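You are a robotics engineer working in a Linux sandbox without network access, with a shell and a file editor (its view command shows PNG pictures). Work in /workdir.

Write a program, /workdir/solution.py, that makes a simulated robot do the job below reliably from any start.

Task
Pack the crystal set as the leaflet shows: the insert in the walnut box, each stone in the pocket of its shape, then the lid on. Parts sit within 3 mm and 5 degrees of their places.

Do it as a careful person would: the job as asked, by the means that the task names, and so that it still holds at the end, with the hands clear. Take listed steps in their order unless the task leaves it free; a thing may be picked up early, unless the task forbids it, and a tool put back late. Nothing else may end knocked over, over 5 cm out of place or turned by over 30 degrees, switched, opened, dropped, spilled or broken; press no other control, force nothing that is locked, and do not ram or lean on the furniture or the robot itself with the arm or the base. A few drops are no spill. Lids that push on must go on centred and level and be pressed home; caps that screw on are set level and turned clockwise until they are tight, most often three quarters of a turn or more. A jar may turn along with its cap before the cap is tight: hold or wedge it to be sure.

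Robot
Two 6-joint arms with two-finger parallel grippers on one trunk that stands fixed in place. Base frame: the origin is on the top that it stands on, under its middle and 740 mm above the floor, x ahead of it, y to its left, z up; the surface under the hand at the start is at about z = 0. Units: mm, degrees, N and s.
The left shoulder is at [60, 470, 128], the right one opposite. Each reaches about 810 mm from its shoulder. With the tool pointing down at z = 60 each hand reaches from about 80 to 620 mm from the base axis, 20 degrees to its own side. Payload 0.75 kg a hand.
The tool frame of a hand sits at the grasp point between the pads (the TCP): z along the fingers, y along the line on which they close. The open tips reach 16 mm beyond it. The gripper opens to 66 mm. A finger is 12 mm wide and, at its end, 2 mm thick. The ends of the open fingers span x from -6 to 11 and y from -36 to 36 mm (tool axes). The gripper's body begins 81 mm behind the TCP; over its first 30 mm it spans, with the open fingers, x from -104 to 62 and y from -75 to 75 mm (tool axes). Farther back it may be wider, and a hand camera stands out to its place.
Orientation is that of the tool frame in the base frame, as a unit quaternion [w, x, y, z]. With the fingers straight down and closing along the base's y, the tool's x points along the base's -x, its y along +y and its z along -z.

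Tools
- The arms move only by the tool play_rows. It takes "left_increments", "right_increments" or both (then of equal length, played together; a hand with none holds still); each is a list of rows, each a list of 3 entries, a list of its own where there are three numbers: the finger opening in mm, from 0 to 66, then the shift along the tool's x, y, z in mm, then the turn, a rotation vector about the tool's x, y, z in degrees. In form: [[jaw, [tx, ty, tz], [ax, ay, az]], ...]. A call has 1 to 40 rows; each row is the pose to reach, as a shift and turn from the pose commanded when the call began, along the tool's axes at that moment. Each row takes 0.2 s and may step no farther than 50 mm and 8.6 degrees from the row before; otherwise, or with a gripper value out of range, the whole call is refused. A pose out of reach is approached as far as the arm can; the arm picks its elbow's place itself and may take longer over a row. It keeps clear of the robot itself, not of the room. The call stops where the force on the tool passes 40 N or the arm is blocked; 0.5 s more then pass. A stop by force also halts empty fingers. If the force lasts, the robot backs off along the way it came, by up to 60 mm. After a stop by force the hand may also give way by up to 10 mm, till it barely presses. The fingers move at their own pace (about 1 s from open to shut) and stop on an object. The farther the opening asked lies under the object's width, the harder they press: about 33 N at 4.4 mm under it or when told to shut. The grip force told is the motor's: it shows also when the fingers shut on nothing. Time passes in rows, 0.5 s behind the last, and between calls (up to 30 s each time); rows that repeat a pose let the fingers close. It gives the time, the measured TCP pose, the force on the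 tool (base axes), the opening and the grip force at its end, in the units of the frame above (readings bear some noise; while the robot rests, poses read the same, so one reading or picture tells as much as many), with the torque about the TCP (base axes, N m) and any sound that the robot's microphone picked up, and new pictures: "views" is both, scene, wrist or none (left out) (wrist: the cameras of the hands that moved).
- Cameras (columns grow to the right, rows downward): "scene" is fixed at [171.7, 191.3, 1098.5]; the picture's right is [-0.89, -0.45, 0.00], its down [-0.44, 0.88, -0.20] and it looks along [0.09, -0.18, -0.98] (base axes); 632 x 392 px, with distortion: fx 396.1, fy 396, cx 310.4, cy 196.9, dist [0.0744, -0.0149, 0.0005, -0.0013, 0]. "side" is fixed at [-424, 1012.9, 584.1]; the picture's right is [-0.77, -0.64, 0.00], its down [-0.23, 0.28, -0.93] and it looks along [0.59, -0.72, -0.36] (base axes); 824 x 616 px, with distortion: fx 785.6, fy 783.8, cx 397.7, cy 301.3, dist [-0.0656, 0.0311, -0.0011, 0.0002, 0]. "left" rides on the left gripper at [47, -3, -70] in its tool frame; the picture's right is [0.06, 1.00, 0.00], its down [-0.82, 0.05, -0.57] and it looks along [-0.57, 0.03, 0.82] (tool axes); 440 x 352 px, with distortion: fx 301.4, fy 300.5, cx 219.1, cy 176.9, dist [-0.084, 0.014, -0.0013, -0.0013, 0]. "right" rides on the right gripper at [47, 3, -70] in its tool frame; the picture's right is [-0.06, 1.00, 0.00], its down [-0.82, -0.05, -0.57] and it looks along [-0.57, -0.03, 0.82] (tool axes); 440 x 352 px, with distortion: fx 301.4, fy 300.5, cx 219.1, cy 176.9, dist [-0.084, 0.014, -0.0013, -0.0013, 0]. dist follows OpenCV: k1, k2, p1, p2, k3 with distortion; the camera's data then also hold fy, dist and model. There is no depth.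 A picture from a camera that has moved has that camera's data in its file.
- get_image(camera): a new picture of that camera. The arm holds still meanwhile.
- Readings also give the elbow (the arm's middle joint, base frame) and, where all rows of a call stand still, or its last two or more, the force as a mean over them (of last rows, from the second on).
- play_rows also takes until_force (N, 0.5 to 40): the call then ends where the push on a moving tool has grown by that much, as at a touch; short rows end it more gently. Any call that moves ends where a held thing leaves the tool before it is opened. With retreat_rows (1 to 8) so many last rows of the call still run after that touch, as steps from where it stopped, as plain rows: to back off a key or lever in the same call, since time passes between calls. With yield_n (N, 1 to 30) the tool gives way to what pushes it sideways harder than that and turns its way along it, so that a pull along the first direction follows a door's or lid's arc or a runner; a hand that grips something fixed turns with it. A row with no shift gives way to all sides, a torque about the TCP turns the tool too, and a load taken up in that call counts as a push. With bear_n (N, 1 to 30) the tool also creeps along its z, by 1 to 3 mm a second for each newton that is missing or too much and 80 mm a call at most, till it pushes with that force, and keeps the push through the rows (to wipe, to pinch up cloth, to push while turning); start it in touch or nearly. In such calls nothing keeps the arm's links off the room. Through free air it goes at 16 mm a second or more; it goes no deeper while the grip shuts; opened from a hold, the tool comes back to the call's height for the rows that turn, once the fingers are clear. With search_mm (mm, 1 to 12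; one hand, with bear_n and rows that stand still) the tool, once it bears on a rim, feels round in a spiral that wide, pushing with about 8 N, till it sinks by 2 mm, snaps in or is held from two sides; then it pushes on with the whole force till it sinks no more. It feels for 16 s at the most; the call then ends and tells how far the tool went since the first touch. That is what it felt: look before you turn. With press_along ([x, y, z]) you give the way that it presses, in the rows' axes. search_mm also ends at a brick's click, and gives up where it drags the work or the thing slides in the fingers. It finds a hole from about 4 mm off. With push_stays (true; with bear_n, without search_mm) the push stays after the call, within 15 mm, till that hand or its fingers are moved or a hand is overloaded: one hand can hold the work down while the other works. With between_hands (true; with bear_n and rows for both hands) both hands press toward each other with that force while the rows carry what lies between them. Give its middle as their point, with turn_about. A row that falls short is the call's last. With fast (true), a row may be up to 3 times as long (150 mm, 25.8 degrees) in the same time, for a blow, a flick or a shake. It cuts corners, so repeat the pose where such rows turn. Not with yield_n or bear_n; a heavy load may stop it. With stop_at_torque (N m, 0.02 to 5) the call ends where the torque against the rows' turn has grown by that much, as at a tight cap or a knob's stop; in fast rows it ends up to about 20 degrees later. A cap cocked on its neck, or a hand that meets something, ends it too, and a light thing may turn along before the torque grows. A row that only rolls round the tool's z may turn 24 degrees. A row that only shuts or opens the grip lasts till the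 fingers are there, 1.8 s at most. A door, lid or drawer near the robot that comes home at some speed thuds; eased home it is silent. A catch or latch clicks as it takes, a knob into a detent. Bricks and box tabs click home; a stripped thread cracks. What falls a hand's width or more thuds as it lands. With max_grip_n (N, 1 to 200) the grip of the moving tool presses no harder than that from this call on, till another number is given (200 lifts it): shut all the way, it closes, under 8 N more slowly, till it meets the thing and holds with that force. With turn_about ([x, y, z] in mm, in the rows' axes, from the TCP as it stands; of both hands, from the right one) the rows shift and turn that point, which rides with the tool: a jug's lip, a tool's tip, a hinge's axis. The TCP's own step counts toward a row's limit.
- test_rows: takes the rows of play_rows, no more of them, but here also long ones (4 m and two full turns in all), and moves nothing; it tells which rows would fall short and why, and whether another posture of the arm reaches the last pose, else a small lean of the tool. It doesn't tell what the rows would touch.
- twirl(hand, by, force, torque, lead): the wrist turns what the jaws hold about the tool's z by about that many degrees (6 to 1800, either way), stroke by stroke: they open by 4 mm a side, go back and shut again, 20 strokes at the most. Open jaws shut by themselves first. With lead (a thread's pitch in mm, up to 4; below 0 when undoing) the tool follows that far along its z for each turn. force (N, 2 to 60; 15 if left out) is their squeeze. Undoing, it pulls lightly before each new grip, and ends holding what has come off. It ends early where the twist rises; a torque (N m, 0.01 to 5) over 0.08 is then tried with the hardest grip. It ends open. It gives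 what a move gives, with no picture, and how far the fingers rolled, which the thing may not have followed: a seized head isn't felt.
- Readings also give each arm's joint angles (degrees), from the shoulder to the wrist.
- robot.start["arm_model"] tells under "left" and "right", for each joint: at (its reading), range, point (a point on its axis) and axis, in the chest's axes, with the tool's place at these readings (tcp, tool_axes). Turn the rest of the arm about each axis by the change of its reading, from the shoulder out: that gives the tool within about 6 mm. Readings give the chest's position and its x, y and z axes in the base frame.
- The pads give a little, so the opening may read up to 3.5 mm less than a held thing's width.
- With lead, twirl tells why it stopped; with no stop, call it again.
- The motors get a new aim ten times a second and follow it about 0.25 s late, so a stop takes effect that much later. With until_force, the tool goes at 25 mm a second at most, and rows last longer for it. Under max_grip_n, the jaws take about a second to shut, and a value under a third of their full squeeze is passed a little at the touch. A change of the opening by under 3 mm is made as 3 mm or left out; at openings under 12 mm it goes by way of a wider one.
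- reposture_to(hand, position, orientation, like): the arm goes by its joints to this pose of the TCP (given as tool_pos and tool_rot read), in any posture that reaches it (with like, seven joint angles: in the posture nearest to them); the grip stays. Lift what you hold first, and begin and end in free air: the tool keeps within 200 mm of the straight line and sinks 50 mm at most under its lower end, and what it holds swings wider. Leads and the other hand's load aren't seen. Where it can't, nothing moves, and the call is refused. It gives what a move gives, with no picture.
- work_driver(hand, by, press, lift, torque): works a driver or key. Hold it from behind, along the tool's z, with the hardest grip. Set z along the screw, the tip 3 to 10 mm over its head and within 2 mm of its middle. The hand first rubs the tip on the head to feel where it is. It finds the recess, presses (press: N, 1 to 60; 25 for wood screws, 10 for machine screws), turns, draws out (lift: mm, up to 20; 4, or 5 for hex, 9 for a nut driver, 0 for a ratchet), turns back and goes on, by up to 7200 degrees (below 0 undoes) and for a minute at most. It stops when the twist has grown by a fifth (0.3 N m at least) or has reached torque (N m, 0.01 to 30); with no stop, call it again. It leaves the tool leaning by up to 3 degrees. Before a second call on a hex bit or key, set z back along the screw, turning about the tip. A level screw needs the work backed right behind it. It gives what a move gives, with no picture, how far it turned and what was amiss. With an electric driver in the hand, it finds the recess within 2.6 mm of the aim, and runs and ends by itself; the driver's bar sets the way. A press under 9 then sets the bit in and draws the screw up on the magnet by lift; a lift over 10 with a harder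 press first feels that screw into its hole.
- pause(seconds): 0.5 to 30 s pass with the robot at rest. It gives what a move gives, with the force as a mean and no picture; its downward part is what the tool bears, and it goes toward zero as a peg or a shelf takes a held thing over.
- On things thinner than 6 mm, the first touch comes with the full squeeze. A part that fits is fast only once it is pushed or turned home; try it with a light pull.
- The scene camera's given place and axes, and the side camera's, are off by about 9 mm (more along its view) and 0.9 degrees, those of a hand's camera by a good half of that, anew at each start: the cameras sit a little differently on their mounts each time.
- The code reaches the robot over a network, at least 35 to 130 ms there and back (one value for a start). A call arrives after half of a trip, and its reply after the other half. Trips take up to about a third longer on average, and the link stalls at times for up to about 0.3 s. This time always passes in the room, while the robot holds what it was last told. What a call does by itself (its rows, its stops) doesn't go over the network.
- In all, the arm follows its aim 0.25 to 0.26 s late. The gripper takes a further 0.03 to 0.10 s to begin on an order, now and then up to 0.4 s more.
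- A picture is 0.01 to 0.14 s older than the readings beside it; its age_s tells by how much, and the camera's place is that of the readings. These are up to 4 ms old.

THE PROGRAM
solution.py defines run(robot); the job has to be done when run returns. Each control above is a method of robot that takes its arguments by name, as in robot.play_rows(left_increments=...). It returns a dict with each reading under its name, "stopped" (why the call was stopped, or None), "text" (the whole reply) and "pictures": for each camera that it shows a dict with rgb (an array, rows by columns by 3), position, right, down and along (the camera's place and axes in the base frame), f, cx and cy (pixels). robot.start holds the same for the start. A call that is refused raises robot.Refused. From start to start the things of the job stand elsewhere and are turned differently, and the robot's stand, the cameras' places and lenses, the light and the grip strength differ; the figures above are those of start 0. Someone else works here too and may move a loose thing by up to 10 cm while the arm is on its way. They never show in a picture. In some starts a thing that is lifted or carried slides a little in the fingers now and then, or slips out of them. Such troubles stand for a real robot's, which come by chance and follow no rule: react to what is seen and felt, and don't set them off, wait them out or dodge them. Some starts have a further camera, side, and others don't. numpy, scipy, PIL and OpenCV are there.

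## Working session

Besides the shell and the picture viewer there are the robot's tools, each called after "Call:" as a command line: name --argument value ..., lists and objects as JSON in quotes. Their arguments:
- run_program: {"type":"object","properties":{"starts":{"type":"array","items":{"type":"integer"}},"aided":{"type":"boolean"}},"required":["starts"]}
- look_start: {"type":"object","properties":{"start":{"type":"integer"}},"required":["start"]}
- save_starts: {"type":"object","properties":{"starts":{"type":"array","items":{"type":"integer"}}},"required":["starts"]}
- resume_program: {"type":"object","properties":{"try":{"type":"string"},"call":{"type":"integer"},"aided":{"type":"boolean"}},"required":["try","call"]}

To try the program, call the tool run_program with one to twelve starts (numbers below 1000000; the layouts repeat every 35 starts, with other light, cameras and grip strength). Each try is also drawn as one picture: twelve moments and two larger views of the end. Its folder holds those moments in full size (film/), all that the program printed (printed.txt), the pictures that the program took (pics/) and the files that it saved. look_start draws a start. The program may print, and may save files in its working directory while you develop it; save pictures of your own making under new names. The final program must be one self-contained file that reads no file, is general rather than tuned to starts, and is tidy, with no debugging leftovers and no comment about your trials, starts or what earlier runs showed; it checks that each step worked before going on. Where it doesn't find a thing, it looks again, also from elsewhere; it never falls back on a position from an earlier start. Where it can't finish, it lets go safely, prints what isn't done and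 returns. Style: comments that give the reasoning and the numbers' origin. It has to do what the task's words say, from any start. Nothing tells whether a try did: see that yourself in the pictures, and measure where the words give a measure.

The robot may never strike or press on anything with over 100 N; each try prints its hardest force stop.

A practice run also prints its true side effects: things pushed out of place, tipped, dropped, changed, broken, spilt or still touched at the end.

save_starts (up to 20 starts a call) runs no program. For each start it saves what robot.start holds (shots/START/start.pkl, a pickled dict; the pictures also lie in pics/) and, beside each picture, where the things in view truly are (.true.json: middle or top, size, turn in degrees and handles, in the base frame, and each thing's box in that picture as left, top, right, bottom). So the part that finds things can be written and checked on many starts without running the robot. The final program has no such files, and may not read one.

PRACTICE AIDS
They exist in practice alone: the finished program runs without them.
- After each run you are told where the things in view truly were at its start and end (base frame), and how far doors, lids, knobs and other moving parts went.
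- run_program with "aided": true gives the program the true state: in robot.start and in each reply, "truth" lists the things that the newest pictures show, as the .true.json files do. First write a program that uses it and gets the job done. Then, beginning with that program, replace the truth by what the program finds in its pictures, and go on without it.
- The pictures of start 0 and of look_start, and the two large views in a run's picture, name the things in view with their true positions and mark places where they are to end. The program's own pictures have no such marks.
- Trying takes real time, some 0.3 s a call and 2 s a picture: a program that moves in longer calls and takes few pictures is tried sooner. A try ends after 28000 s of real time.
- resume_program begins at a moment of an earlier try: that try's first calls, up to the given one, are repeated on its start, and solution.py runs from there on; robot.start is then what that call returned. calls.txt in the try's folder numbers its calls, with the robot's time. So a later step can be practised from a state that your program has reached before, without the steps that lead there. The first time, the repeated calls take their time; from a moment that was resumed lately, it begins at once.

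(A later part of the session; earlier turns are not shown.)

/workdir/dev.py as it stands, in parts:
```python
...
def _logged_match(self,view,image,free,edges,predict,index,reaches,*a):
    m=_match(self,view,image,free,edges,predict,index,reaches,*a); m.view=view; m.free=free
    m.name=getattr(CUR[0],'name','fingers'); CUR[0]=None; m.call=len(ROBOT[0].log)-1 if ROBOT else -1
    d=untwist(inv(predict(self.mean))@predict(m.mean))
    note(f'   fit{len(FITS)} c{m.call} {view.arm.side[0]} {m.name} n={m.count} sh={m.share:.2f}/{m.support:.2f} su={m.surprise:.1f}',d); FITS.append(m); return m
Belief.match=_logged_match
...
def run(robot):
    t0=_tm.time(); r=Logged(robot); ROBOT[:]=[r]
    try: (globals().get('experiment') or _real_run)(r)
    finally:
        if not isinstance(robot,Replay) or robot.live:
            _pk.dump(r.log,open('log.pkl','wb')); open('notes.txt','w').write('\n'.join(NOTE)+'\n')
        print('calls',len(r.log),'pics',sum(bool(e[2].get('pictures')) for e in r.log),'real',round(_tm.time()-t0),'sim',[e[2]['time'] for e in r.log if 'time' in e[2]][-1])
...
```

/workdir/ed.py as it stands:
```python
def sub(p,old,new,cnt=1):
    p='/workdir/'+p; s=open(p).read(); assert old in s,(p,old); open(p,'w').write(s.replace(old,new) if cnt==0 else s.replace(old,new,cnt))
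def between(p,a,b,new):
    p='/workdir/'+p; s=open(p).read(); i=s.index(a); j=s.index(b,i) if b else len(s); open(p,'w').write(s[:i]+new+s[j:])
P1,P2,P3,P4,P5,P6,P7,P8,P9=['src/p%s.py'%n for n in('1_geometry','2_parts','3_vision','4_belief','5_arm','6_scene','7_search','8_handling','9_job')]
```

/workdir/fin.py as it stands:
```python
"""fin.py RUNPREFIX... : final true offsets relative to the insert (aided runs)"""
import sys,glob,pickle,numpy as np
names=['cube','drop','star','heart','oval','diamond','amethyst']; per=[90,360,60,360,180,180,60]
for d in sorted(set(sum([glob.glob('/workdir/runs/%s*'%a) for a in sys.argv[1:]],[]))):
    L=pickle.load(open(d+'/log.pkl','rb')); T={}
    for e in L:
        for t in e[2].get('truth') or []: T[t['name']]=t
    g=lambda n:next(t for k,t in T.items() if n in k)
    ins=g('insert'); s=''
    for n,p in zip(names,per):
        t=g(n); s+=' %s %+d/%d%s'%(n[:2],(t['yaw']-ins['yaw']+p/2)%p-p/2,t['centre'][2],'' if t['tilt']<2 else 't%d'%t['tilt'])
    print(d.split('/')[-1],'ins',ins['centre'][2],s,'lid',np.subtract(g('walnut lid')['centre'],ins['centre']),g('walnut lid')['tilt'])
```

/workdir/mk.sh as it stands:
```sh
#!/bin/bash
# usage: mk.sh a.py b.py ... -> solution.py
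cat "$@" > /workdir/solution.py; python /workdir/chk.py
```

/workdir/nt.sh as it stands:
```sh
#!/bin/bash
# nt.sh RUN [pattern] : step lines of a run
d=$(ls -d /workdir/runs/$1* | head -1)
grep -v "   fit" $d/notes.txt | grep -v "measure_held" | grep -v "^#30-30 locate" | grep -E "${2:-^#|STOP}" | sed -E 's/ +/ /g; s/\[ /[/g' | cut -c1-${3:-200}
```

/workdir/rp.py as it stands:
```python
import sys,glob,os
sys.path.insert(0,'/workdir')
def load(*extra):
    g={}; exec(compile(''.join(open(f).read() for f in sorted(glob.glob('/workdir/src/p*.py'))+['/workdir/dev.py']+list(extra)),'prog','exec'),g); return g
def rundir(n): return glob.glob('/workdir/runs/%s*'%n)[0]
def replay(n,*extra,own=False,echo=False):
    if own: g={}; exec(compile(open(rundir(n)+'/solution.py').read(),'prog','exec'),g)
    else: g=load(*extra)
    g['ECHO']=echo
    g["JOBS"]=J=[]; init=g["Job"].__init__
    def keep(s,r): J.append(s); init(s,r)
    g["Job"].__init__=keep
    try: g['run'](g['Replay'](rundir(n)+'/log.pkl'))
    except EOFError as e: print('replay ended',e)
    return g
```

Call:
run_program --starts '[50,21,22,23,24,26,27,28]' --aided true

```text
start 50: the program ran to its end; ended at 786 s after 452 calls; force stops 0; side effects: none; picture: runs/024_start50/film.png
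truly, at the start (base frame, mm): pocket insert middle [261.0, 349.0, 11.0], turned 2.0 degrees; jasper cube middle [312.0, -191.0, 15.0], turned -77.0 degrees; carnelian drop middle [256.0, -118.0, 15.0], turned -22.0 degrees; calcite star middle [188.0, -186.0, 15.0], turned -82.0 degrees; aventurine heart middle [379.0, -123.0, 15.0], turned -127.0 degrees; amazonite oval middle [190.0, -116.0, 15.0], turned -32.0 degrees; lapis diamond middle [250.0, -189.0, 15.0], turned -117.0 degrees; amethyst point middle [317.0, -121.0, 18.0], turned -72.0 degrees; walnut lid middle [291.0, 523.0, 17.0], turned 131.0 degrees; walnut box middle [224.0, 110.0, 10.0], turned -90.0 degrees; sorting tray middle [284.0, -155.0, 5.0], turned -92.0 degrees; leaflet middle [560.0, -9.0, 133.0], turned -88.0 degrees; barrel bead middle [208.0, -409.0, 22.0], turned -90.0 degrees
truly, at the end (base frame, mm): pocket insert middle [226.0, 110.0, 17.0], turned -90.0 degrees; jasper cube middle [227.0, 229.0, 30.0], turned -90.0 degrees; carnelian drop middle [227.0, 190.0, 30.0], turned -89.0 degrees; calcite star middle [227.0, 150.0, 30.0], turned -30.0 degrees; aventurine heart middle [225.0, 109.0, 30.0], turned -90.0 degrees; amazonite oval middle [225.0, 70.0, 30.0], turned -91.0 degrees; lapis diamond middle [225.0, 30.0, 30.0], turned -90.0 degrees; amethyst point middle [226.0, -10.0, 33.0], turned -30.0 degrees; walnut lid middle [226.0, 110.0, 37.0], turned -90.0 degrees; barrel bead middle [208.0, -409.0, 22.0], turned -90.0 degrees; round bead middle [208.0, -465.0, 19.0], turned -90.0 degrees; wheel bead middle [264.0, -465.0, 15.0], turned -90.0 degrees; bead board middle [264.0, -465.0, 7.0], turned -90.0 degrees; faceted bead middle [320.0, -465.0, 18.0], turned -90.0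 degrees; wheel bead middle [208.0, -521.0, 15.0], turned -90.0 degrees; wheel bead middle [264.0, -521.0, 15.0], turned -90.0 degrees
the cube is not where it was; looking again
The set is packed.
calls 453 pics 144 real 2090 sim 786.2

start 21: the program ran to its end; ended at 679 s after 384 calls; force stops 0; side effects: none; picture: runs/024_start21/film.png
truly, at the start (base frame, mm): pocket insert middle [283.0, 208.0, 11.0], turned 3.0 degrees; jasper cube middle [345.0, -341.0, 15.0], turned -85.0 degrees; carnelian drop middle [298.0, -261.0, 15.0], turned -30.0 degrees; calcite star middle [221.0, -320.0, 15.0], turned -90.0 degrees; aventurine heart middle [420.0, -282.0, 15.0], turned -135.0 degrees; amazonite oval middle [233.0, -251.0, 15.0], turned -40.0 degrees; lapis diamond middle [283.0, -331.0, 15.0], turned -125.0 degrees; amethyst point middle [358.0, -272.0, 18.0], turned -80.0 degrees; walnut lid middle [350.0, 425.0, 17.0], turned 145.0 degrees; walnut box middle [274.0, 10.0, 10.0], turned -90.0 degrees; sorting tray middle [321.0, -301.0, 5.0], turned -100.0 degrees; leaflet middle [601.0, -31.0, 133.0], turned -84.0 degrees; barrel bead middle [258.0, -509.0, 22.0], turned -90.0 degrees; faceted bead middle [370.0, -565.0, 18.0], turned -90.0 degrees; wheel bead middle [314.0, -565.0, 15.0], turned -90.0 degrees; bead board middle [314.0, -565.0, 7.0], turned -90.0 degrees
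truly, at the end (base frame, mm): pocket insert middle [276.0, 10.0, 17.0], turned -90.0 degrees; jasper cube middle [276.0, 130.0, 30.0], turned 1.0 degrees; carnelian drop middle [277.0, 90.0, 30.0], turned -90.0 degrees; calcite star middle [276.0, 51.0, 30.0], turned -90.0 degrees; aventurine heart middle [276.0, 10.0, 30.0], turned -90.0 degrees; amazonite oval middle [275.0, -30.0, 30.0], turned -90.0 degrees; lapis diamond middle [276.0, -70.0, 30.0], turned -90.0 degrees; amethyst point middle [276.0, -110.0, 33.0], turned -90.0 degrees; walnut lid middle [277.0, 10.0, 37.0], turned -90.0 degrees; barrel bead middle [258.0, -509.0, 22.0], turned -90.0 degrees; sorting tray middle [321.0, -301.0, 5.0], turned -100.0 degrees; round bead middle [258.0, -565.0, 19.0], turned -90.0 degrees; wheel bead middle [314.0, -565.0, 15.0], turned -90.0 degrees; bead board middle [314.0, -565.0, 7.0], turned -90.0 degrees; faceted bead middle [370.0, -565.0, 18.0], turned -90.0 degrees; wheel bead middle [258.0, -621.0, 15.0], turned -90.0 degrees
The set is packed.
calls 385 pics 127 real 2017 sim 678.9

start 22: the simulator could not run this start; take another

start 23: the program ran to its end; ended at 732 s after 426 calls; force stops 0; side effects: none; picture: runs/024_start23/film.png
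truly, at the start (base frame, mm): pocket insert middle [405.0, 361.0, 11.0], turned -7.0 degrees; jasper cube middle [275.0, -279.0, 15.0], turned -93.0 degrees; carnelian drop middle [241.0, -193.0, 15.0], turned -38.0 degrees; calcite star middle [156.0, -240.0, 15.0], turned -98.0 degrees; aventurine heart middle [358.0, -233.0, 15.0], turned -143.0 degrees; amazonite oval middle [179.0, -174.0, 15.0], turned -48.0 degrees; lapis diamond middle [215.0, -260.0, 15.0], turned -133.0 degrees; amethyst point middle [299.0, -214.0, 18.0], turned -88.0 degrees; walnut lid middle [373.0, 450.0, 17.0], turned -1.0 degrees; leaflet middle [576.0, 70.0, 133.0], turned -96.0 degrees; sorting tray middle [258.0, -237.0, 5.0], turned -108.0 degrees; walnut box middle [274.0, 110.0, 10.0], turned -90.0 degrees; barrel bead middle [258.0, -409.0, 22.0], turned -90.0 degrees; wheel bead middle [314.0, -465.0, 15.0], turned -90.0 degrees; bead board middle [314.0, -465.0, 7.0], turned -90.0 degrees; round bead middle [258.0, -465.0, 19.0], turned -90.0 degrees
truly, at the end (base frame, mm): pocket insert middle [276.0, 108.0, 17.0], turned -90.0 degrees; jasper cube middle [276.0, 228.0, 30.0], turned 0.0 degrees; carnelian drop middle [277.0, 187.0, 29.0], turned -90.0 degrees; calcite star middle [277.0, 148.0, 29.0], turned -90.0 degrees; aventurine heart middle [276.0, 108.0, 29.0], turned -90.0 degrees; amazonite oval middle [276.0, 69.0, 29.0], turned -90.0 degrees; lapis diamond middle [275.0, 28.0, 29.0], turned -90.0 degrees; amethyst point middle [276.0, -13.0, 33.0], turned -30.0 degrees; walnut lid middle [276.0, 109.0, 37.0], turned -90.0 degrees; barrel bead middle [258.0, -409.0, 22.0], turned -90.0 degrees; round bead middle [258.0, -465.0, 19.0], turned -90.0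 degrees; wheel bead middle [314.0, -465.0, 15.0], turned -90.0 degrees; bead board middle [314.0, -465.0, 7.0], turned -90.0 degrees; wheel bead middle [258.0, -521.0, 15.0], turned -90.0 degrees; wheel bead middle [314.0, -521.0, 15.0], turned -90.0 degrees; faceted bead middle [370.0, -465.0, 18.0], turned -90.0 degrees
the heart is not where it was; looking again
The set is packed.
calls 427 pics 141 real 2083 sim 732.4

start 24: the program ran to its end; ended at 738 s after 435 calls; force stops 0; side effects: none; picture: runs/024_start24/film.png
truly, at the start (base frame, mm): pocket insert middle [253.0, 286.0, 11.0], turned 169.0 degrees; jasper cube middle [303.0, -315.0, 15.0], turned -70.0 degrees; carnelian drop middle [237.0, -249.0, 15.0], turned -15.0 degrees; calcite star middle [178.0, -326.0, 15.0], turned -75.0 degrees; aventurine heart middle [360.0, -239.0, 15.0], turned -120.0 degrees; amazonite oval middle [172.0, -256.0, 15.0], turned -25.0 degrees; lapis diamond middle [240.0, -320.0, 15.0], turned -110.0 degrees; amethyst point middle [299.0, -245.0, 18.0], turned -65.0 degrees; walnut lid middle [424.0, 415.0, 17.0], turned -172.0 degrees; walnut box middle [274.0, 10.0, 10.0], turned -90.0 degrees; sorting tray middle [270.0, -283.0, 5.0], turned -85.0 degrees; leaflet middle [554.0, -73.0, 133.0], turned -98.0 degrees; barrel bead middle [258.0, -509.0, 22.0], turned -90.0 degrees; wheel bead middle [314.0, -565.0, 15.0], turned -90.0 degrees; round bead middle [258.0, -565.0, 19.0], turned -90.0 degrees
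truly, at the end (base frame, mm): pocket insert middle [276.0, 8.0, 17.0], turned -90.0 degrees; jasper cube middle [277.0, 127.0, 29.0], turned 0.0 degrees; carnelian drop middle [278.0, 88.0, 29.0], turned -90.0 degrees; calcite star middle [276.0, 48.0, 29.0], turned -90.0 degrees; aventurine heart middle [275.0, 8.0, 29.0], turned -91.0 degrees; amazonite oval middle [277.0, -32.0, 29.0], turned -90.0 degrees; lapis diamond middle [276.0, -71.0, 29.0], turned -90.0 degrees; amethyst point middle [276.0, -112.0, 33.0], turned -30.0 degrees; walnut lid middle [276.0, 7.0, 37.0], turned -90.0 degrees; barrel bead middle [258.0, -509.0, 22.0], turned -90.0 degrees; sorting tray middle [270.0, -283.0, 5.0], turned -85.0 degrees; round bead middle [258.0, -565.0, 19.0], turned -90.0 degrees; wheel bead middle [314.0, -565.0, 15.0], turned -90.0 degrees; bead board middle [314.0, -565.0, 7.0], turned -90.0 degrees; faceted bead middle [370.0, -565.0, 18.0], turned -90.0 degrees; wheel bead middle [258.0, -621.0, 15.0], turned -90.0 degrees
the heart is not where it was; looking again
The set is packed.
calls 436 pics 135 real 2077 sim 737.9

start 26: the program ran to its end; ended at 732 s after 428 calls; force stops 0; side effects: none; picture: runs/024_start26/film.png
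truly, at the start (base frame, mm): pocket insert middle [351.0, 125.0, 11.0], turned 94.0 degrees; jasper cube middle [279.0, -257.0, 15.0], turned -60.0 degrees; carnelian drop middle [203.0, -204.0, 15.0], turned -5.0 degrees; calcite star middle [158.0, -289.0, 15.0], turned -65.0 degrees; aventurine heart middle [323.0, -172.0, 15.0], turned -110.0 degrees; amazonite oval middle [140.0, -221.0, 15.0], turned -15.0 degrees; lapis diamond middle [218.0, -273.0, 15.0], turned -100.0 degrees; amethyst point middle [263.0, -189.0, 18.0], turned -55.0 degrees; walnut lid middle [468.0, 402.0, 17.0], turned -14.0 degrees; walnut box middle [274.0, 110.0, 10.0], turned -90.0 degrees; leaflet middle [593.0, 86.0, 133.0], turned -91.0 degrees; sorting tray middle [241.0, -231.0, 5.0], turned -75.0 degrees; barrel bead middle [258.0, -409.0, 22.0], turned -90.0 degrees; round bead middle [258.0, -465.0, 19.0], turned -90.0 degrees; wheel bead middle [314.0, -465.0, 15.0], turned -90.0 degrees
truly, at the end (base frame, mm): pocket insert middle [276.0, 108.0, 17.0], turned -90.0 degrees; jasper cube middle [277.0, 227.0, 29.0], turned 0.0 degrees; carnelian drop middle [277.0, 187.0, 29.0], turned -90.0 degrees; calcite star middle [276.0, 148.0, 29.0], turned -31.0 degrees; aventurine heart middle [276.0, 108.0, 29.0], turned -90.0 degrees; amazonite oval middle [276.0, 69.0, 29.0], turned 89.0 degrees; lapis diamond middle [276.0, 28.0, 29.0], turned -89.0 degrees; amethyst point middle [277.0, -13.0, 33.0], turned -30.0 degrees; walnut lid middle [276.0, 108.0, 37.0], turned -90.0 degrees; barrel bead middle [258.0, -409.0, 22.0], turned -90.0 degrees; round bead middle [258.0, -465.0, 19.0], turned -90.0 degrees; wheel bead middle [314.0, -465.0, 15.0], turned -90.0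 degrees; wheel bead middle [258.0, -521.0, 15.0], turned -90.0 degrees; bead board middle [314.0, -465.0, 7.0], turned -90.0 degrees; wheel bead middle [314.0, -521.0, 15.0], turned -90.0 degrees; faceted bead middle [370.0, -465.0, 18.0], turned -90.0 degrees
The set is packed.
calls 429 pics 139 real 2076 sim 731.5

start 27: the simulator could not run this start; take another

start 28: the program ran to its end; ended at 639 s after 360 calls; force stops 0; side effects: none; picture: runs/024_start28/film.png
truly, at the start (base frame, mm): pocket insert middle [351.0, 74.0, 11.0], turned 80.0 degrees; jasper cube middle [281.0, -296.0, 15.0], turned -64.0 degrees; carnelian drop middle [209.0, -238.0, 15.0], turned -9.0 degrees; calcite star middle [159.0, -320.0, 15.0], turned -69.0 degrees; aventurine heart middle [331.0, -214.0, 15.0], turned -114.0 degrees; amazonite oval middle [145.0, -251.0, 15.0], turned -19.0 degrees; lapis diamond middle [220.0, -308.0, 15.0], turned -104.0 degrees; amethyst point middle [270.0, -227.0, 18.0], turned -59.0 degrees; walnut lid middle [501.0, 397.0, 17.0], turned 2.0 degrees; walnut box middle [224.0, 60.0, 10.0], turned -90.0 degrees; sorting tray middle [245.0, -267.0, 5.0], turned -79.0 degrees; leaflet middle [573.0, 69.0, 133.0], turned -93.0 degrees; barrel bead middle [208.0, -459.0, 22.0], turned -90.0 degrees; faceted bead middle [320.0, -515.0, 18.0], turned -90.0 degrees; wheel bead middle [264.0, -515.0, 15.0], turned -90.0 degrees; bead board middle [264.0, -515.0, 7.0], turned -90.0 degrees
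truly, at the end (base frame, mm): pocket insert middle [226.0, 60.0, 17.0], turned -90.0 degrees; jasper cube middle [226.0, 180.0, 30.0], turned 89.0 degrees; carnelian drop middle [227.0, 139.0, 30.0], turned -90.0 degrees; calcite star middle [226.0, 100.0, 30.0], turned -90.0 degrees; aventurine heart middle [225.0, 60.0, 30.0], turned -89.0 degrees; amazonite oval middle [225.0, 19.0, 30.0], turned -90.0 degrees; lapis diamond middle [225.0, -21.0, 30.0], turned -90.0 degrees; amethyst point middle [226.0, -61.0, 33.0], turned -30.0 degrees; walnut lid middle [226.0, 60.0, 37.0], turned -90.0 degrees; barrel bead middle [208.0, -459.0, 22.0], turned -90.0 degrees; round bead middle [208.0, -515.0, 19.0], turned -90.0 degrees; wheel bead middle [264.0, -515.0, 15.0], turned -90.0 degrees; faceted bead middle [320.0, -515.0, 18.0], turned -90.0 degrees; bead board middle [264.0, -515.0, 7.0], turned -90.0 degrees; sorting tray middle [245.0, -267.0, 5.0], turned -79.0 degrees; wheel bead middle [264.0, -571.0, 15.0], turned -90.0 degrees
The set is packed.
calls 361 pics 125 real 2012 sim 639.2
```

```bash
cd /workdir; ls runs | grep 024; ls runs/024_start22 runs/024_start27 2>&1 | head -20; free -m; df -h /workdir | tail -1; du -sh runs; python fin.py 024_start50 024_start21 024_start23 024_start24 024_start26 024_start28
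```

```text
024_start21
024_start22
024_start23
024_start24
024_start26
024_start27
024_start28
024_start50
runs/024_start22:
pics
printed.txt
solution.py

runs/024_start27:
pics
printed.txt
solution.py
               total        used        free      shared  buff/cache   available
Mem:            3984         362        3290          13         562        3622
Swap:              0           0           0
/dev/vda        252G  5.8G   76G   8% /
4.1G	runs
024_start21 ins 17.0  cu +1/30 dr +0/30 st +0/30 he +0/30 ov +0/30 di +0/30 am +0/33 lid [ 1.  0. 20.] 0
024_start23 ins 17.0  cu +0/30 dr +0/29 st +0/29 he +0/29 ov +0/29 di +0/29 am +0/33 lid [ 0.  1. 20.] 0
024_start24 ins 17.0  cu +0/29 dr +0/29 st +0/29 he -1/29 ov +0/29 di +0/29 am +0/33 lid [ 0. -1. 20.] 0
024_start26 ins 17.0  cu +0/29 dr +0/29 st -1/29 he +0/29 ov -1/29 di +1/29 am +0/33 lid [ 0.  0. 20.] 0
024_start28 ins 17.0  cu -1/30 dr +0/30 st +0/30 he +1/30 ov +0/30 di +0/30 am +0/33 lid [ 0.  0. 20.] 0
024_start50 ins 17.0  cu +0/30 dr +1/30 st +0/30 he +0/30 ov -1/30 di +0/30 am +0/33 lid [ 0.  0. 20.] 0
```

```bash
cd /workdir && for s in 22 27; do cat runs/024_start$s/printed.txt; ls runs/024_start$s/pics | wc -l; ls -la --time-style=full-iso runs/024_start$s/pics | tail -2; done; ls -la --time-style=full-iso runs/024_start21 | head; dmesg 2>/dev/null | tail -5; cat > t2.py <<'E'
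import resource,sys
from rp import *
g=load(); 
if len(sys.argv)>1:
    g['Belief'].match=g['_match']
R=g['Replay'](rundir('024_start21')+'/log.pkl'); print('after load',resource.getrusage(0).ru_maxrss//1024)
try: g['run'](R)
except EOFError as e: print(e)
print('peak MB',resource.getrusage(0).ru_maxrss//1024)
E
python t2.py; python t2.py lean
```

```text
202
-rw-r--r-- 1 agent agent    273 1970-01-01 00:00:00.000000000 +0000 300_right.json
-rw-r--r-- 1 agent agent 167897 1970-01-01 00:00:00.000000000 +0000 300_right.png
the insert is not where it was; looking again
228
-rw-r--r-- 1 agent agent    273 1970-01-01 00:00:00.000000000 +0000 353_right.json
-rw-r--r-- 1 agent agent 211900 1970-01-01 00:00:00.000000000 +0000 353_right.png
total 63724
drwxr-xr-x  4 agent agent     4096 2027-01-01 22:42:50.365055523 +0000 .
drwxr-xr-x 57 agent agent     4096 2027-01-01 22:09:02.701486532 +0000 ..
-rw-r--r--  1 agent agent     8307 1970-01-01 00:00:00.000000000 +0000 calls.txt
drwxr-xr-x  2 agent agent     4096 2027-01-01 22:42:50.225055517 +0000 film
-rw-r--r--  1 agent agent  1524122 1970-01-01 00:00:00.000000000 +0000 film.png
-rw-r--r--  1 agent agent 63470940 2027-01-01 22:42:40.721055116 +0000 log.pkl
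-rw-r--r--  1 agent agent   107139 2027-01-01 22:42:40.730986148 +0000 notes.txt
drwxr-xr-x  2 agent agent    12288 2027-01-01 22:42:39.160899305 +0000 pics
-rw-r--r--  1 agent agent       58 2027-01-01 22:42:40.730986148 +0000 printed.txt
after load 148
The set is packed.
calls 385 pics 127 real 33 sim 678.9
peak MB 658
after load 148
The set is packed.
calls 385 pics 127 real 30 sim 678.9
peak MB 261
```

```bash
cd /workdir && python - <<'E'
from ed import *
sub('dev.py',"FITS.append(m); return m","FITS.append(m if KEEP[0] else None); return m")
sub('dev.py',"FITS=[]\n","FITS=[]; KEEP=[True]\n")
sub('dev.py',"ROBOT[:]=[r]\n","ROBOT[:]=[r]; KEEP[0]=isinstance(robot,Replay) and not robot.live\n")
E
rm -rf runs/00[6-9]_*/pics runs/01*/pics; ./mk.sh src/p*.py dev.py && python t2.py
```

```text
check ok 1822 lines
after load 147
The set is packed.
calls 385 pics 127 real 31 sim 678.9
peak MB 657
```

Call:
run_program --starts '[22,27,64,65,66,67]' --aided true

```text
start 22: the program ran to its end; ended at 654 s after 393 calls; force stops 0; side effects: none; picture: runs/025_start22/film.png
truly, at the start (base frame, mm): pocket insert middle [345.0, 7.0, 11.0], turned -80.0 degrees; jasper cube middle [290.0, -282.0, 15.0], turned -74.0 degrees; carnelian drop middle [229.0, -213.0, 15.0], turned -19.0 degrees; calcite star middle [165.0, -285.0, 15.0], turned -79.0 degrees; aventurine heart middle [353.0, -210.0, 15.0], turned -124.0 degrees; amazonite oval middle [163.0, -215.0, 15.0], turned -29.0 degrees; lapis diamond middle [227.0, -283.0, 15.0], turned -114.0 degrees; amethyst point middle [290.0, -212.0, 18.0], turned -69.0 degrees; walnut lid middle [339.0, 383.0, 17.0], turned -133.0 degrees; sorting tray middle [259.0, -248.0, 5.0], turned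 -89.0 degrees; walnut box middle [224.0, 10.0, 10.0], turned -90.0 degrees; leaflet middle [578.0, 10.0, 133.0], turned -90.0 degrees; barrel bead middle [208.0, -509.0, 22.0], turned -90.0 degrees; wheel bead middle [264.0, -565.0, 15.0], turned -90.0 degrees; bead board middle [264.0, -565.0, 7.0], turned -90.0 degrees; wheel bead middle [264.0, -621.0, 15.0], turned -90.0 degrees
truly, at the end (base frame, mm): pocket insert middle [226.0, 9.0, 17.0], turned -90.0 degrees; jasper cube middle [226.0, 129.0, 30.0], turned 90.0 degrees; carnelian drop middle [228.0, 89.0, 30.0], turned -90.0 degrees; calcite star middle [227.0, 49.0, 30.0], turned -90.0 degrees; aventurine heart middle [226.0, 9.0, 30.0], turned -90.0 degrees; amazonite oval middle [227.0, -31.0, 30.0], turned -90.0 degrees; lapis diamond middle [226.0, -70.0, 30.0], turned -90.0 degrees; amethyst point middle [226.0, -111.0, 33.0], turned -30.0 degrees; walnut lid middle [227.0, 9.0, 37.0], turned -90.0 degrees; barrel bead middle [208.0, -509.0, 22.0], turned -90.0 degrees; round bead middle [208.0, -565.0, 19.0], turned -90.0 degrees; wheel bead middle [264.0, -565.0, 15.0], turned -90.0 degrees; sorting tray middle [259.0, -248.0, 5.0], turned -89.0 degrees; bead board middle [264.0, -565.0, 7.0], turned -90.0 degrees; faceted bead middle [320.0, -565.0, 18.0], turned -90.0 degrees; wheel bead middle [208.0, -621.0, 15.0], turned -90.0 degrees
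the heart is not where it was; looking again
The set is packed.
calls 394 pics 141 real 438 sim 653.7

start 27: the program ran to its end; ended at 634 s after 395 calls; force stops 0; side effects: none; picture: runs/025_start27/film.png
truly, at the start (base frame, mm): pocket insert middle [383.0, 220.0, 11.0], turned -3.0 degrees; jasper cube middle [305.0, -370.0, 15.0], turned -92.0 degrees; carnelian drop middle [269.0, -285.0, 15.0], turned -37.0 degrees; calcite star middle [186.0, -333.0, 15.0], turned -97.0 degrees; aventurine heart middle [387.0, -322.0, 15.0], turned -142.0 degrees; amazonite oval middle [207.0, -266.0, 15.0], turned -47.0 degrees; lapis diamond middle [245.0, -351.0, 15.0], turned -132.0 degrees; amethyst point middle [328.0, -304.0, 18.0], turned -87.0 degrees; walnut lid middle [416.0, 373.0, 17.0], turned -29.0 degrees; walnut box middle [274.0, 10.0, 10.0], turned -90.0 degrees; sorting tray middle [287.0, -328.0, 5.0], turned -107.0 degrees; leaflet middle [584.0, -64.0, 133.0], turned -93.0 degrees; barrel bead middle [258.0, -509.0, 22.0], turned -90.0 degrees; faceted bead middle [370.0, -565.0, 18.0], turned -90.0 degrees; wheel bead middle [314.0, -565.0, 15.0], turned -90.0 degrees; bead board middle [314.0, -565.0, 7.0], turned -90.0 degrees
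truly, at the end (base frame, mm): pocket insert middle [276.0, 11.0, 17.0], turned -90.0 degrees; jasper cube middle [276.0, 131.0, 30.0], turned 0.0 degrees; carnelian drop middle [277.0, 91.0, 30.0], turned -89.0 degrees; calcite star middle [276.0, 51.0, 30.0], turned -90.0 degrees; aventurine heart middle [275.0, 10.0, 30.0], turned -90.0 degrees; amazonite oval middle [276.0, -29.0, 30.0], turned -90.0 degrees; lapis diamond middle [275.0, -70.0, 30.0], turned -90.0 degrees; amethyst point middle [276.0, -109.0, 33.0], turned -90.0 degrees; walnut lid middle [275.0, 11.0, 37.0], turned -90.0 degrees; barrel bead middle [258.0, -509.0, 22.0], turned -90.0 degrees; sorting tray middle [287.0, -328.0, 5.0], turned -107.0 degrees; round bead middle [258.0, -565.0, 19.0], turned -90.0 degrees; wheel bead middle [314.0, -565.0, 15.0], turned -90.0 degrees; bead board middle [314.0, -565.0, 7.0], turned -90.0 degrees; faceted bead middle [370.0, -565.0, 18.0], turned -90.0 degrees; wheel bead middle [258.0, -621.0, 15.0], turned -90.0 degrees
the drop is not where it was; looking again
The set is packed.
calls 396 pics 132 real 429 sim 633.6

start 64: the program ran to its end; ended at 635 s after 390 calls; force stops 0; side effects: none; picture: runs/025_start64/film.png
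truly, at the start (base frame, mm): pocket insert middle [462.0, 234.0, 11.0], turned 8.0 degrees; jasper cube middle [317.0, -313.0, 15.0], turned -59.0 degrees; carnelian drop middle [240.0, -261.0, 15.0], turned -4.0 degrees; calcite star middle [197.0, -347.0, 15.0], turned -64.0 degrees; aventurine heart middle [360.0, -228.0, 15.0], turned -109.0 degrees; amazonite oval middle [178.0, -280.0, 15.0], turned -14.0 degrees; lapis diamond middle [256.0, -330.0, 15.0], turned -99.0 degrees; amethyst point middle [300.0, -245.0, 18.0], turned -54.0 degrees; walnut lid middle [439.0, 403.0, 17.0], turned 12.0 degrees; walnut box middle [274.0, 10.0, 10.0], turned -90.0 degrees; sorting tray middle [279.0, -288.0, 5.0], turned -74.0 degrees; leaflet middle [567.0, -69.0, 133.0], turned -89.0 degrees; barrel bead middle [258.0, -509.0, 22.0], turned -90.0 degrees; wheel bead middle [314.0, -565.0, 15.0], turned -90.0 degrees; bead board middle [314.0, -565.0, 7.0], turned -90.0 degrees; round bead middle [258.0, -565.0, 19.0], turned -90.0 degrees
truly, at the end (base frame, mm): pocket insert middle [276.0, 8.0, 17.0], turned -90.0 degrees; jasper cube middle [275.0, 128.0, 29.0], turned 0.0 degrees; carnelian drop middle [277.0, 87.0, 29.0], turned -90.0 degrees; calcite star middle [277.0, 48.0, 29.0], turned -29.0 degrees; aventurine heart middle [275.0, 8.0, 29.0], turned -90.0 degrees; amazonite oval middle [276.0, -32.0, 29.0], turned -90.0 degrees; lapis diamond middle [276.0, -73.0, 29.0], turned -90.0 degrees; amethyst point middle [276.0, -112.0, 33.0], turned -30.0 degrees; walnut lid middle [276.0, 9.0, 37.0], turned -90.0 degrees; barrel bead middle [258.0, -509.0, 22.0], turned -90.0 degrees; sorting tray middle [279.0, -288.0, 5.0], turned -74.0 degrees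; round bead middle [258.0, -565.0, 19.0], turned -90.0 degrees; wheel bead middle [314.0, -565.0, 15.0], turned -90.0 degrees; bead board middle [314.0, -565.0, 7.0], turned -90.0 degrees; faceted bead middle [370.0, -565.0, 18.0], turned -90.0 degrees; wheel bead middle [258.0, -621.0, 15.0], turned -90.0 degrees
the insert is not where it was; looking again
The set is packed.
calls 391 pics 129 real 421 sim 634.9

start 65: the program ran to its end; ended at 676 s after 422 calls; force stops 0; side effects: none; picture: runs/025_start65/film.png
truly, at the start (base frame, mm): pocket insert middle [362.0, 86.0, 11.0], turned 69.0 degrees; jasper cube middle [315.0, -309.0, 15.0], turned -63.0 degrees; carnelian drop middle [243.0, -252.0, 15.0], turned -8.0 degrees; calcite star middle [193.0, -335.0, 15.0], turned -68.0 degrees; aventurine heart middle [364.0, -227.0, 15.0], turned -113.0 degrees; amazonite oval middle [179.0, -266.0, 15.0], turned -18.0 degrees; lapis diamond middle [254.0, -322.0, 15.0], turned -103.0 degrees; amethyst point middle [303.0, -240.0, 18.0], turned -58.0 degrees; walnut lid middle [446.0, 456.0, 17.0], turned 175.0 degrees; walnut box middle [224.0, 60.0, 10.0], turned -90.0 degrees; leaflet middle [578.0, 60.0, 133.0], turned -90.0 degrees; sorting tray middle [279.0, -281.0, 5.0], turned -78.0 degrees; barrel bead middle [208.0, -459.0, 22.0], turned -90.0 degrees; faceted bead middle [320.0, -515.0, 18.0], turned -90.0 degrees; wheel bead middle [264.0, -515.0, 15.0], turned -90.0 degrees; round bead middle [208.0, -515.0, 19.0], turned -90.0 degrees
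truly, at the end (base frame, mm): pocket insert middle [226.0, 59.0, 17.0], turned -90.0 degrees; jasper cube middle [226.0, 180.0, 29.0], turned -1.0 degrees; carnelian drop middle [227.0, 139.0, 29.0], turned -89.0 degrees; calcite star middle [227.0, 99.0, 29.0], turned -30.0 degrees; aventurine heart middle [225.0, 59.0, 29.0], turned -91.0 degrees; amazonite oval middle [226.0, 19.0, 30.0], turned -89.0 degrees; lapis diamond middle [226.0, -20.0, 30.0], turned -90.0 degrees; amethyst point middle [227.0, -60.0, 33.0], turned -30.0 degrees; walnut lid middle [227.0, 59.0, 37.0], turned -90.0 degrees; barrel bead middle [208.0, -459.0, 22.0], turned -90.0 degrees; round bead middle [208.0, -515.0, 19.0], turned -90.0 degrees; wheel bead middle [264.0, -515.0, 15.0], turned -90.0 degrees; bead board middle [264.0, -515.0, 7.0], turned -90.0 degrees; faceted bead middle [320.0, -515.0, 18.0], turned -90.0 degrees; sorting tray middle [279.0, -281.0, 5.0], turned -78.0 degrees; wheel bead middle [208.0, -571.0, 15.0], turned -90.0 degrees
the star cannot be made out in the hand; looking again
the lid is not where it was; looking again
The set is packed.
calls 423 pics 142 real 467 sim 676.2

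start 66: the program ran to its end; ended at 790 s after 501 calls; force stops 0; side effects: none; picture: runs/025_start66/film.png
truly, at the start (base frame, mm): pocket insert middle [429.0, 232.0, 11.0], turned -12.0 degrees; jasper cube middle [358.0, -317.0, 15.0], turned -64.0 degrees; carnelian drop middle [286.0, -259.0, 15.0], turned -9.0 degrees; calcite star middle [236.0, -341.0, 15.0], turned -69.0 degrees; aventurine heart middle [407.0, -235.0, 15.0], turned -114.0 degrees; amazonite oval middle [222.0, -272.0, 15.0], turned -19.0 degrees; lapis diamond middle [297.0, -329.0, 15.0], turned -104.0 degrees; amethyst point middle [347.0, -247.0, 18.0], turned -59.0 degrees; walnut lid middle [344.0, 409.0, 17.0], turned 157.0 degrees; walnut box middle [274.0, 10.0, 10.0], turned -90.0 degrees; sorting tray middle [322.0, -288.0, 5.0], turned -79.0 degrees; leaflet middle [613.0, -103.0, 133.0], turned -91.0 degrees; barrel bead middle [258.0, -509.0, 22.0], turned -90.0 degrees
truly, at the end (base frame, mm): pocket insert middle [275.0, 9.0, 17.0], turned -90.0 degrees; jasper cube middle [275.0, 129.0, 29.0], turned 1.0 degrees; carnelian drop middle [276.0, 89.0, 29.0], turned -89.0 degrees; calcite star middle [275.0, 48.0, 29.0], turned -150.0 degrees; aventurine heart middle [274.0, 9.0, 29.0], turned -91.0 degrees; amazonite oval middle [274.0, -30.0, 29.0], turned -90.0 degrees; lapis diamond middle [275.0, -70.0, 29.0], turned -90.0 degrees; amethyst point middle [274.0, -111.0, 33.0], turned -89.0 degrees; walnut lid middle [274.0, 10.0, 37.0], turned -90.0 degrees; barrel bead middle [258.0, -509.0, 22.0], turned -90.0 degrees; round bead middle [258.0, -565.0, 19.0], turned -90.0 degrees; sorting tray middle [322.0, -288.0, 5.0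], turned -79.0 degrees; wheel bead middle [314.0, -565.0, 15.0], turned -90.0 degrees; bead board middle [314.0, -565.0, 7.0], turned -90.0 degrees; faceted bead middle [370.0, -565.0, 18.0], turned -90.0 degrees; wheel bead middle [258.0, -621.0, 15.0], turned -90.0 degrees
the cube is not where it was; looking again
the lid is not seen to sit in its place; looking again
The set is packed.
calls 502 pics 154 real 544 sim 789.6

start 67: the program ran to its end; ended at 586 s after 368 calls; force stops 0; side effects: none; picture: runs/025_start67/film.png
truly, at the start (base frame, mm): pocket insert middle [432.0, 109.0, 11.0], turned -102.0 degrees; jasper cube middle [392.0, -343.0, 15.0], turned -56.0 degrees; carnelian drop middle [313.0, -295.0, 15.0], turned -1.0 degrees; calcite star middle [274.0, -383.0, 15.0], turned -61.0 degrees; aventurine heart middle [430.0, -255.0, 15.0], turned -106.0 degrees; amazonite oval middle [251.0, -317.0, 15.0], turned -11.0 degrees; lapis diamond middle [333.0, -363.0, 15.0], turned -96.0 degrees; amethyst point middle [371.0, -276.0, 18.0], turned -51.0 degrees; walnut lid middle [328.0, 384.0, 17.0], turned 160.0 degrees; walnut box middle [274.0, 10.0, 10.0], turned -90.0 degrees; sorting tray middle [352.0, -319.0, 5.0], turned -71.0 degrees; leaflet middle [605.0, 53.0, 133.0], turned -88.0 degrees; barrel bead middle [258.0, -509.0, 22.0], turned -90.0 degrees; faceted bead middle [370.0, -565.0, 18.0], turned -90.0 degrees; wheel bead middle [314.0, -565.0, 15.0], turned -90.0 degrees; bead board middle [314.0, -565.0, 7.0], turned -90.0 degrees
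truly, at the end (base frame, mm): pocket insert middle [276.0, 9.0, 17.0], turned -90.0 degrees; jasper cube middle [277.0, 129.0, 29.0], turned 0.0 degrees; carnelian drop middle [277.0, 88.0, 29.0], turned -89.0 degrees; calcite star middle [276.0, 49.0, 29.0], turned -29.0 degrees; aventurine heart middle [276.0, 9.0, 29.0], turned -90.0 degrees; amazonite oval middle [276.0, -31.0, 29.0], turned -89.0 degrees; lapis diamond middle [277.0, -72.0, 29.0], turned -90.0 degrees; amethyst point middle [277.0, -111.0, 33.0], turned 30.0 degrees; walnut lid middle [276.0, 8.0, 37.0], turned -90.0 degrees; barrel bead middle [258.0, -509.0, 22.0], turned -90.0 degrees; sorting tray middle [352.0, -319.0, 5.0], turned -71.0 degrees; round bead middle [258.0, -565.0, 19.0], turned -90.0 degrees; wheel bead middle [314.0, -565.0, 15.0], turned -90.0 degrees; bead board middle [314.0, -565.0, 7.0], turned -90.0 degrees; faceted bead middle [370.0, -565.0, 18.0], turned -90.0 degrees; wheel bead middle [258.0, -621.0, 15.0], turned -90.0 degrees
The set is packed.
calls 369 pics 125 real 394 sim 586.1
```

```bash
cd /workdir; ./nt.sh 025_start66 | grep -A30 review | cut -c1-200; grep -E -A400 "review" runs/025_start66/notes.txt | grep -E "^     n|lower|press|STOP" | sed -E 's/ +/ /g' | cut -c1-150 | sed -n '10,75p'
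```

```text
#400-401 review
#401-415 take left lid w 57.8 lean 2 off [0.42 -0.86 0.89 -1.6 0.49 -0.08] at [350.91 408.51 0.32]
#421-432 lower lid [1.4 -3.6 0.08 -0.94 -0.2 -0.05] [-0.1 0. 13. ] ('true', [275.0, 8.0, 41.0], -90.0, 2, [20.0, 62.0])
#435-437 measure lid [3.95 0.21 3.66 -0.33 1.28 -0.08] ('true', [274.0, 7.0, 41.0], -90.0, 2, [20.0, 62.0])
#437-450 press lid -100.0 ('true', [274.0, 5.0, 41.0], -90.0, 2, [20.0, 62.0])
#450-451 measure lid [6.36 0.2 4.2 -0.93 1.33 -0.08] ('true', [274.0, 5.0, 41.0], -90.0, 2, [20.0, 62.0])
#451-453 measure lid [6.47 0.6 3.63 -0.68 1.45 -0.08] ('true', [274.0, 5.0, 41.0], -90.0, 2, [20.0, 62.0])
#454-456 examine lid True [287.14 -7.25 34. ] [282.23 4.69 41.72] 2 -90 ('true', [274.0, 5.0, 41.0], -90.0, 2, [20.0, 62.0])
#456-469 take left lid w 57.8 lean 1 off [-0.14 0.43 0.55 0.81 1.41 0.23] at [282.24 5.12 24.33]
#473-480 lower lid [0.69 -1.01 0.25 -0.29 0.04 0.03] [0.8 0.3 9.9] ('true', [274.0, 11.0, 37.0], -90.0, 0, [20.0, 54.0])
#483-485 measure lid [0.87 0.1 -0.38 -0.71 -0.09 0.02] ('true', [274.0, 11.0, 37.0], -90.0, 0, [20.0, 54.0])
#485-499 press lid 20.0 ('true', [274.0, 10.0, 37.0], -90.0, 0, [20.0, 54.0])
#499-500 measure lid [2.65 0.71 -0.06 -0.52 0.07 0.02] ('true', [274.0, 10.0, 37.0], -90.0, 0, [20.0, 54.0])
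 n422 e [-0.66 0.47 11.42 0.32 -0. -0.05] F [ 1.5 -0.6 1.4] spot 0 step [ 0.9 -0.7 -1.4 0. -0. -0. ]
 n423 e [-0.69 0.26 11.07 0.28 -0.03 -0.06] F [ 0.6 -0.6 0.7] spot 0 step [ 1. -0.4 -1.1 0. -0. -0. ]
 n424 e [-0.71 -0.04 9.18 0.33 0.05 0.01] F [-0.9 0.4 0.6] spot 0 step [ 1.1 0.1 -0. 0. 0. 0. ]
 n425 e [-0.36 0.51 7.73 0.49 0.12 -0.01] F [-1.2 3.7 -0.9] spot 0 step [ 0.6 -0.8 -2.5 0. 0. -0. ]
 n426 e [ 0.33 -0.36 5.45 0.4 0.09 0. ] F [-0.1 1. 0.1] spot 0 step [ 0. -0. -2.5 0. 0. 0. ]
 n427 e [ 0.9 -1.62 4.26 -0.03 0.04 -0.1 ] F [ 1. -0.5 7. ] spot 0 step [-0. 0. -2.5 0. 0. 0. ]
 n428 e [ 0.85 -1.71 4.27 -0.06 0.08 -0.09] F [-1.4 2.2 6.3] spot 0 step [-0.5 0.9 -2.5 0. 0. 0. ]
 n429 e [ 1.11 -2.22 3.42 -0.29 0.04 -0.04] F [-1.2 1.2 12.8] spot 0 step [ 0. -0. -2.5 0. 0. 0. ]
 n430 e [ 1.08 -2.82 2.55 -0.51 -0.04 -0.05] F [ 0.5 0.2 13.2] spot 0 step [-0. -0. -2.5 0. 0. 0. ]
 n431 e [ 1.65 -3.24 1.14 -0.74 -0.18 -0.06] F [ 0. 0.5 13.3] spot 0 step [-0. -0. -2.5 0. 0. 0. ]
#421-432 lower lid [ 1.4 -3.6 0.08 -0.94 -0.2 -0.05] [-0.1 0. 13. ] ('true', [275.0, 8.0, 41.0], -90.0, 2, [20.0, 62.0])
 n439 e [-0.91 -2.17 6.42] F [ 0.6 -1.1 2.2] spot step [ 1.1 2.6 -0. 0. 0. 0. ]
 n440 e [-0.07 1.11 3.64] F [ 0.4 -1. 0.9] spot step [ 0.1 -1.6 -2.6 0. 0. 0. ]
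 n441 e [0.76 0.7 3.14] F [0.4 0.2 1.6] spot step [-1.1 -1. -2.1 0. 0. 0. ]
 n442 e None F [ 0.7 -0.4 1.7] spot step [-1.5 0.1 -4. 0. 0. 0. ]
 n443 e None F [ 1.3 0.8 11.7] spot step [-0. -0. -4. 0. 0. 0.]
 n444 e None F [ 0.5 2.7 18.3] spot step [ 0.2 1. -4. 0. 0. 0. ]
 n445 e None F [-1. 3. 23.] spot step [-0.4 1.1 -3.1 0. 0. 0. ]
 n446 e None F [-0.9 3. 25. ] spot step [-0.3 1.1 -2.5 0. 0. 0. ]
 n447 e None F [-0.5 2.1 29.7] spot step [ 0. -0. -1. 0. 0. 0.]
#437-450 press lid -100.0 ('true', [274.0, 5.0, 41.0], -90.0, 2, [20.0, 62.0])
 n458 e [ 0.01 -1.08 33.17] F [ 0.6 -0.9 -0.4] spot step [-0.3 1.6 -6. 0. 0. 0. ]
 n459 e [-0.98 0.81 27.28] F [ 1.7 -3.4 1.1] spot step [ 1.2 -1.2 -6. 0. 0. 0. ]
 n460 e [-0.36 -0.15 25.54] F [ 0.9 -2.9 1.7] spot step [ 0. 0. -6. 0. 0. 0.]
 n461 e [-0.2 -0.31 21.92] F [ 1.5 -2.9 1.1] spot step [ 0. 0. -6. 0. 0. 0.]
 n462 e [ 0.1 -0.7 19.27] F [ 1. -1.2 1.9] spot step [-0.4 1.2 -6. 0. 0. 0. ]
 n463 e [ 0.12 -0.53 14.69] F [ 1.2 -1. 0.9] spot step [-0.4 1. -6. 0. 0. 0. ]
 n464 e [-0.26 0.04 10.26] F [ 0.5 -1.6 1.7] spot step [ 0. 0. -6. 0. 0. 0.]
 n465 e [-0.41 0.27 6.01] F [ 0.3 -0.1 0.5] spot step [ 0. 0. -5. 0. 0. 0.]
 n473 e [-0.56 0.03 13.84 0.01 0.12 0.01] F [ 0. -0.2 0.8] spot 0 step [ 0.9 -0.1 -2.4 0. 0. 0. ]
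 n474 e [ 0.07 -0.25 11.14 0.04 0.13 -0.01] F [-0.8 0.9 0.2] spot 0 step [ 0. -0. -2.5 0. 0. -0. ]
 n475 e [ 0.46 -0.47 9.15 -0.05 0.08 0. ] F [-0.8 0.7 0.7] spot 0 step [-0.7 0.7 -2.3 -0. 0. 0. ]
 n476 e [ 0.41 -0.6 6.97 -0.11 0.05 -0.01] F [ 0.9 -1.2 0.2] spot 0 step [-0.6 0.9 -2.5 0. 0. -0. ]
 n477 e [ 0.4 0.08 4.35 -0.16 0.05 0.02] F [ 1.4 -2.4 1.6] spot 0 step [ 0.5 -0.9 -2.5 0. 0. 0. ]
 n478 e [ 0.42 0.03 4.04 -0.18 0.04 0.02] F [-1.7 0.6 4.1] spot 0 step [ 0. -0. -2.5 0. 0. 0. ]
 n479 e [ 0.69 -1.11 1.35 -0.32 0.03 0.02] F [-0.2 -2.3 1.9] spot 0 step [ 0. 0. -2.5 0. 0. 0. ]
#473-480 lower lid [ 0.69 -1.01 0.25 -0.29 0.04 0.03] [0.8 0.3 9.9] ('true', [274.0, 11.0, 37.0], -90.0, 0, [20.0, 54.0])
 n487 e [ 0.82 -0.37 7.99] F [ 0.3 -0.9 1.9] spot step [-1.3 0.6 -6. 0. 0. 0. ]
 n488 e [0.35 0.13 2.54] F [-0.1 -0.9 2. ] spot step [ 0. 0. -1.5 0. 0. 0. ]
 n489 e None F [ 0.4 -0.5 1.4] spot step [ 0. -0. -4. 0. 0. 0.]
 n490 e None F [-0.7 0.8 8.6] spot step [ 0. -0. -4. 0. 0. 0.]
 n491 e None F [-0.7 1.2 17.7] spot step [ 0. -0. -4. 0. 0. 0.]
 n492 e None F [-0.7 1.4 19.8] spot step [ 0. -0. -4. 0. 0. 0.]
 n493 e None F [-0.8 3.8 22.3] spot step [-0.3 1.2 -3.3 0. 0. 0. ]
 n494 e None F [-0.3 4.3 24.6] spot step [-0.1 1.4 -2.6 0. 0. 0. ]
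 n495 e None F [ 1.6 0.9 27.1] spot step [-0. -0. -1.8 0. 0. 0. ]
 n496 e None F [ 0.3 1.3 26.1] spot step [-0. -0. -2.1 0. 0. 0. ]
#485-499 press lid 20.0 ('true', [274.0, 10.0, 37.0], -90.0, 0, [20.0, 54.0])
```

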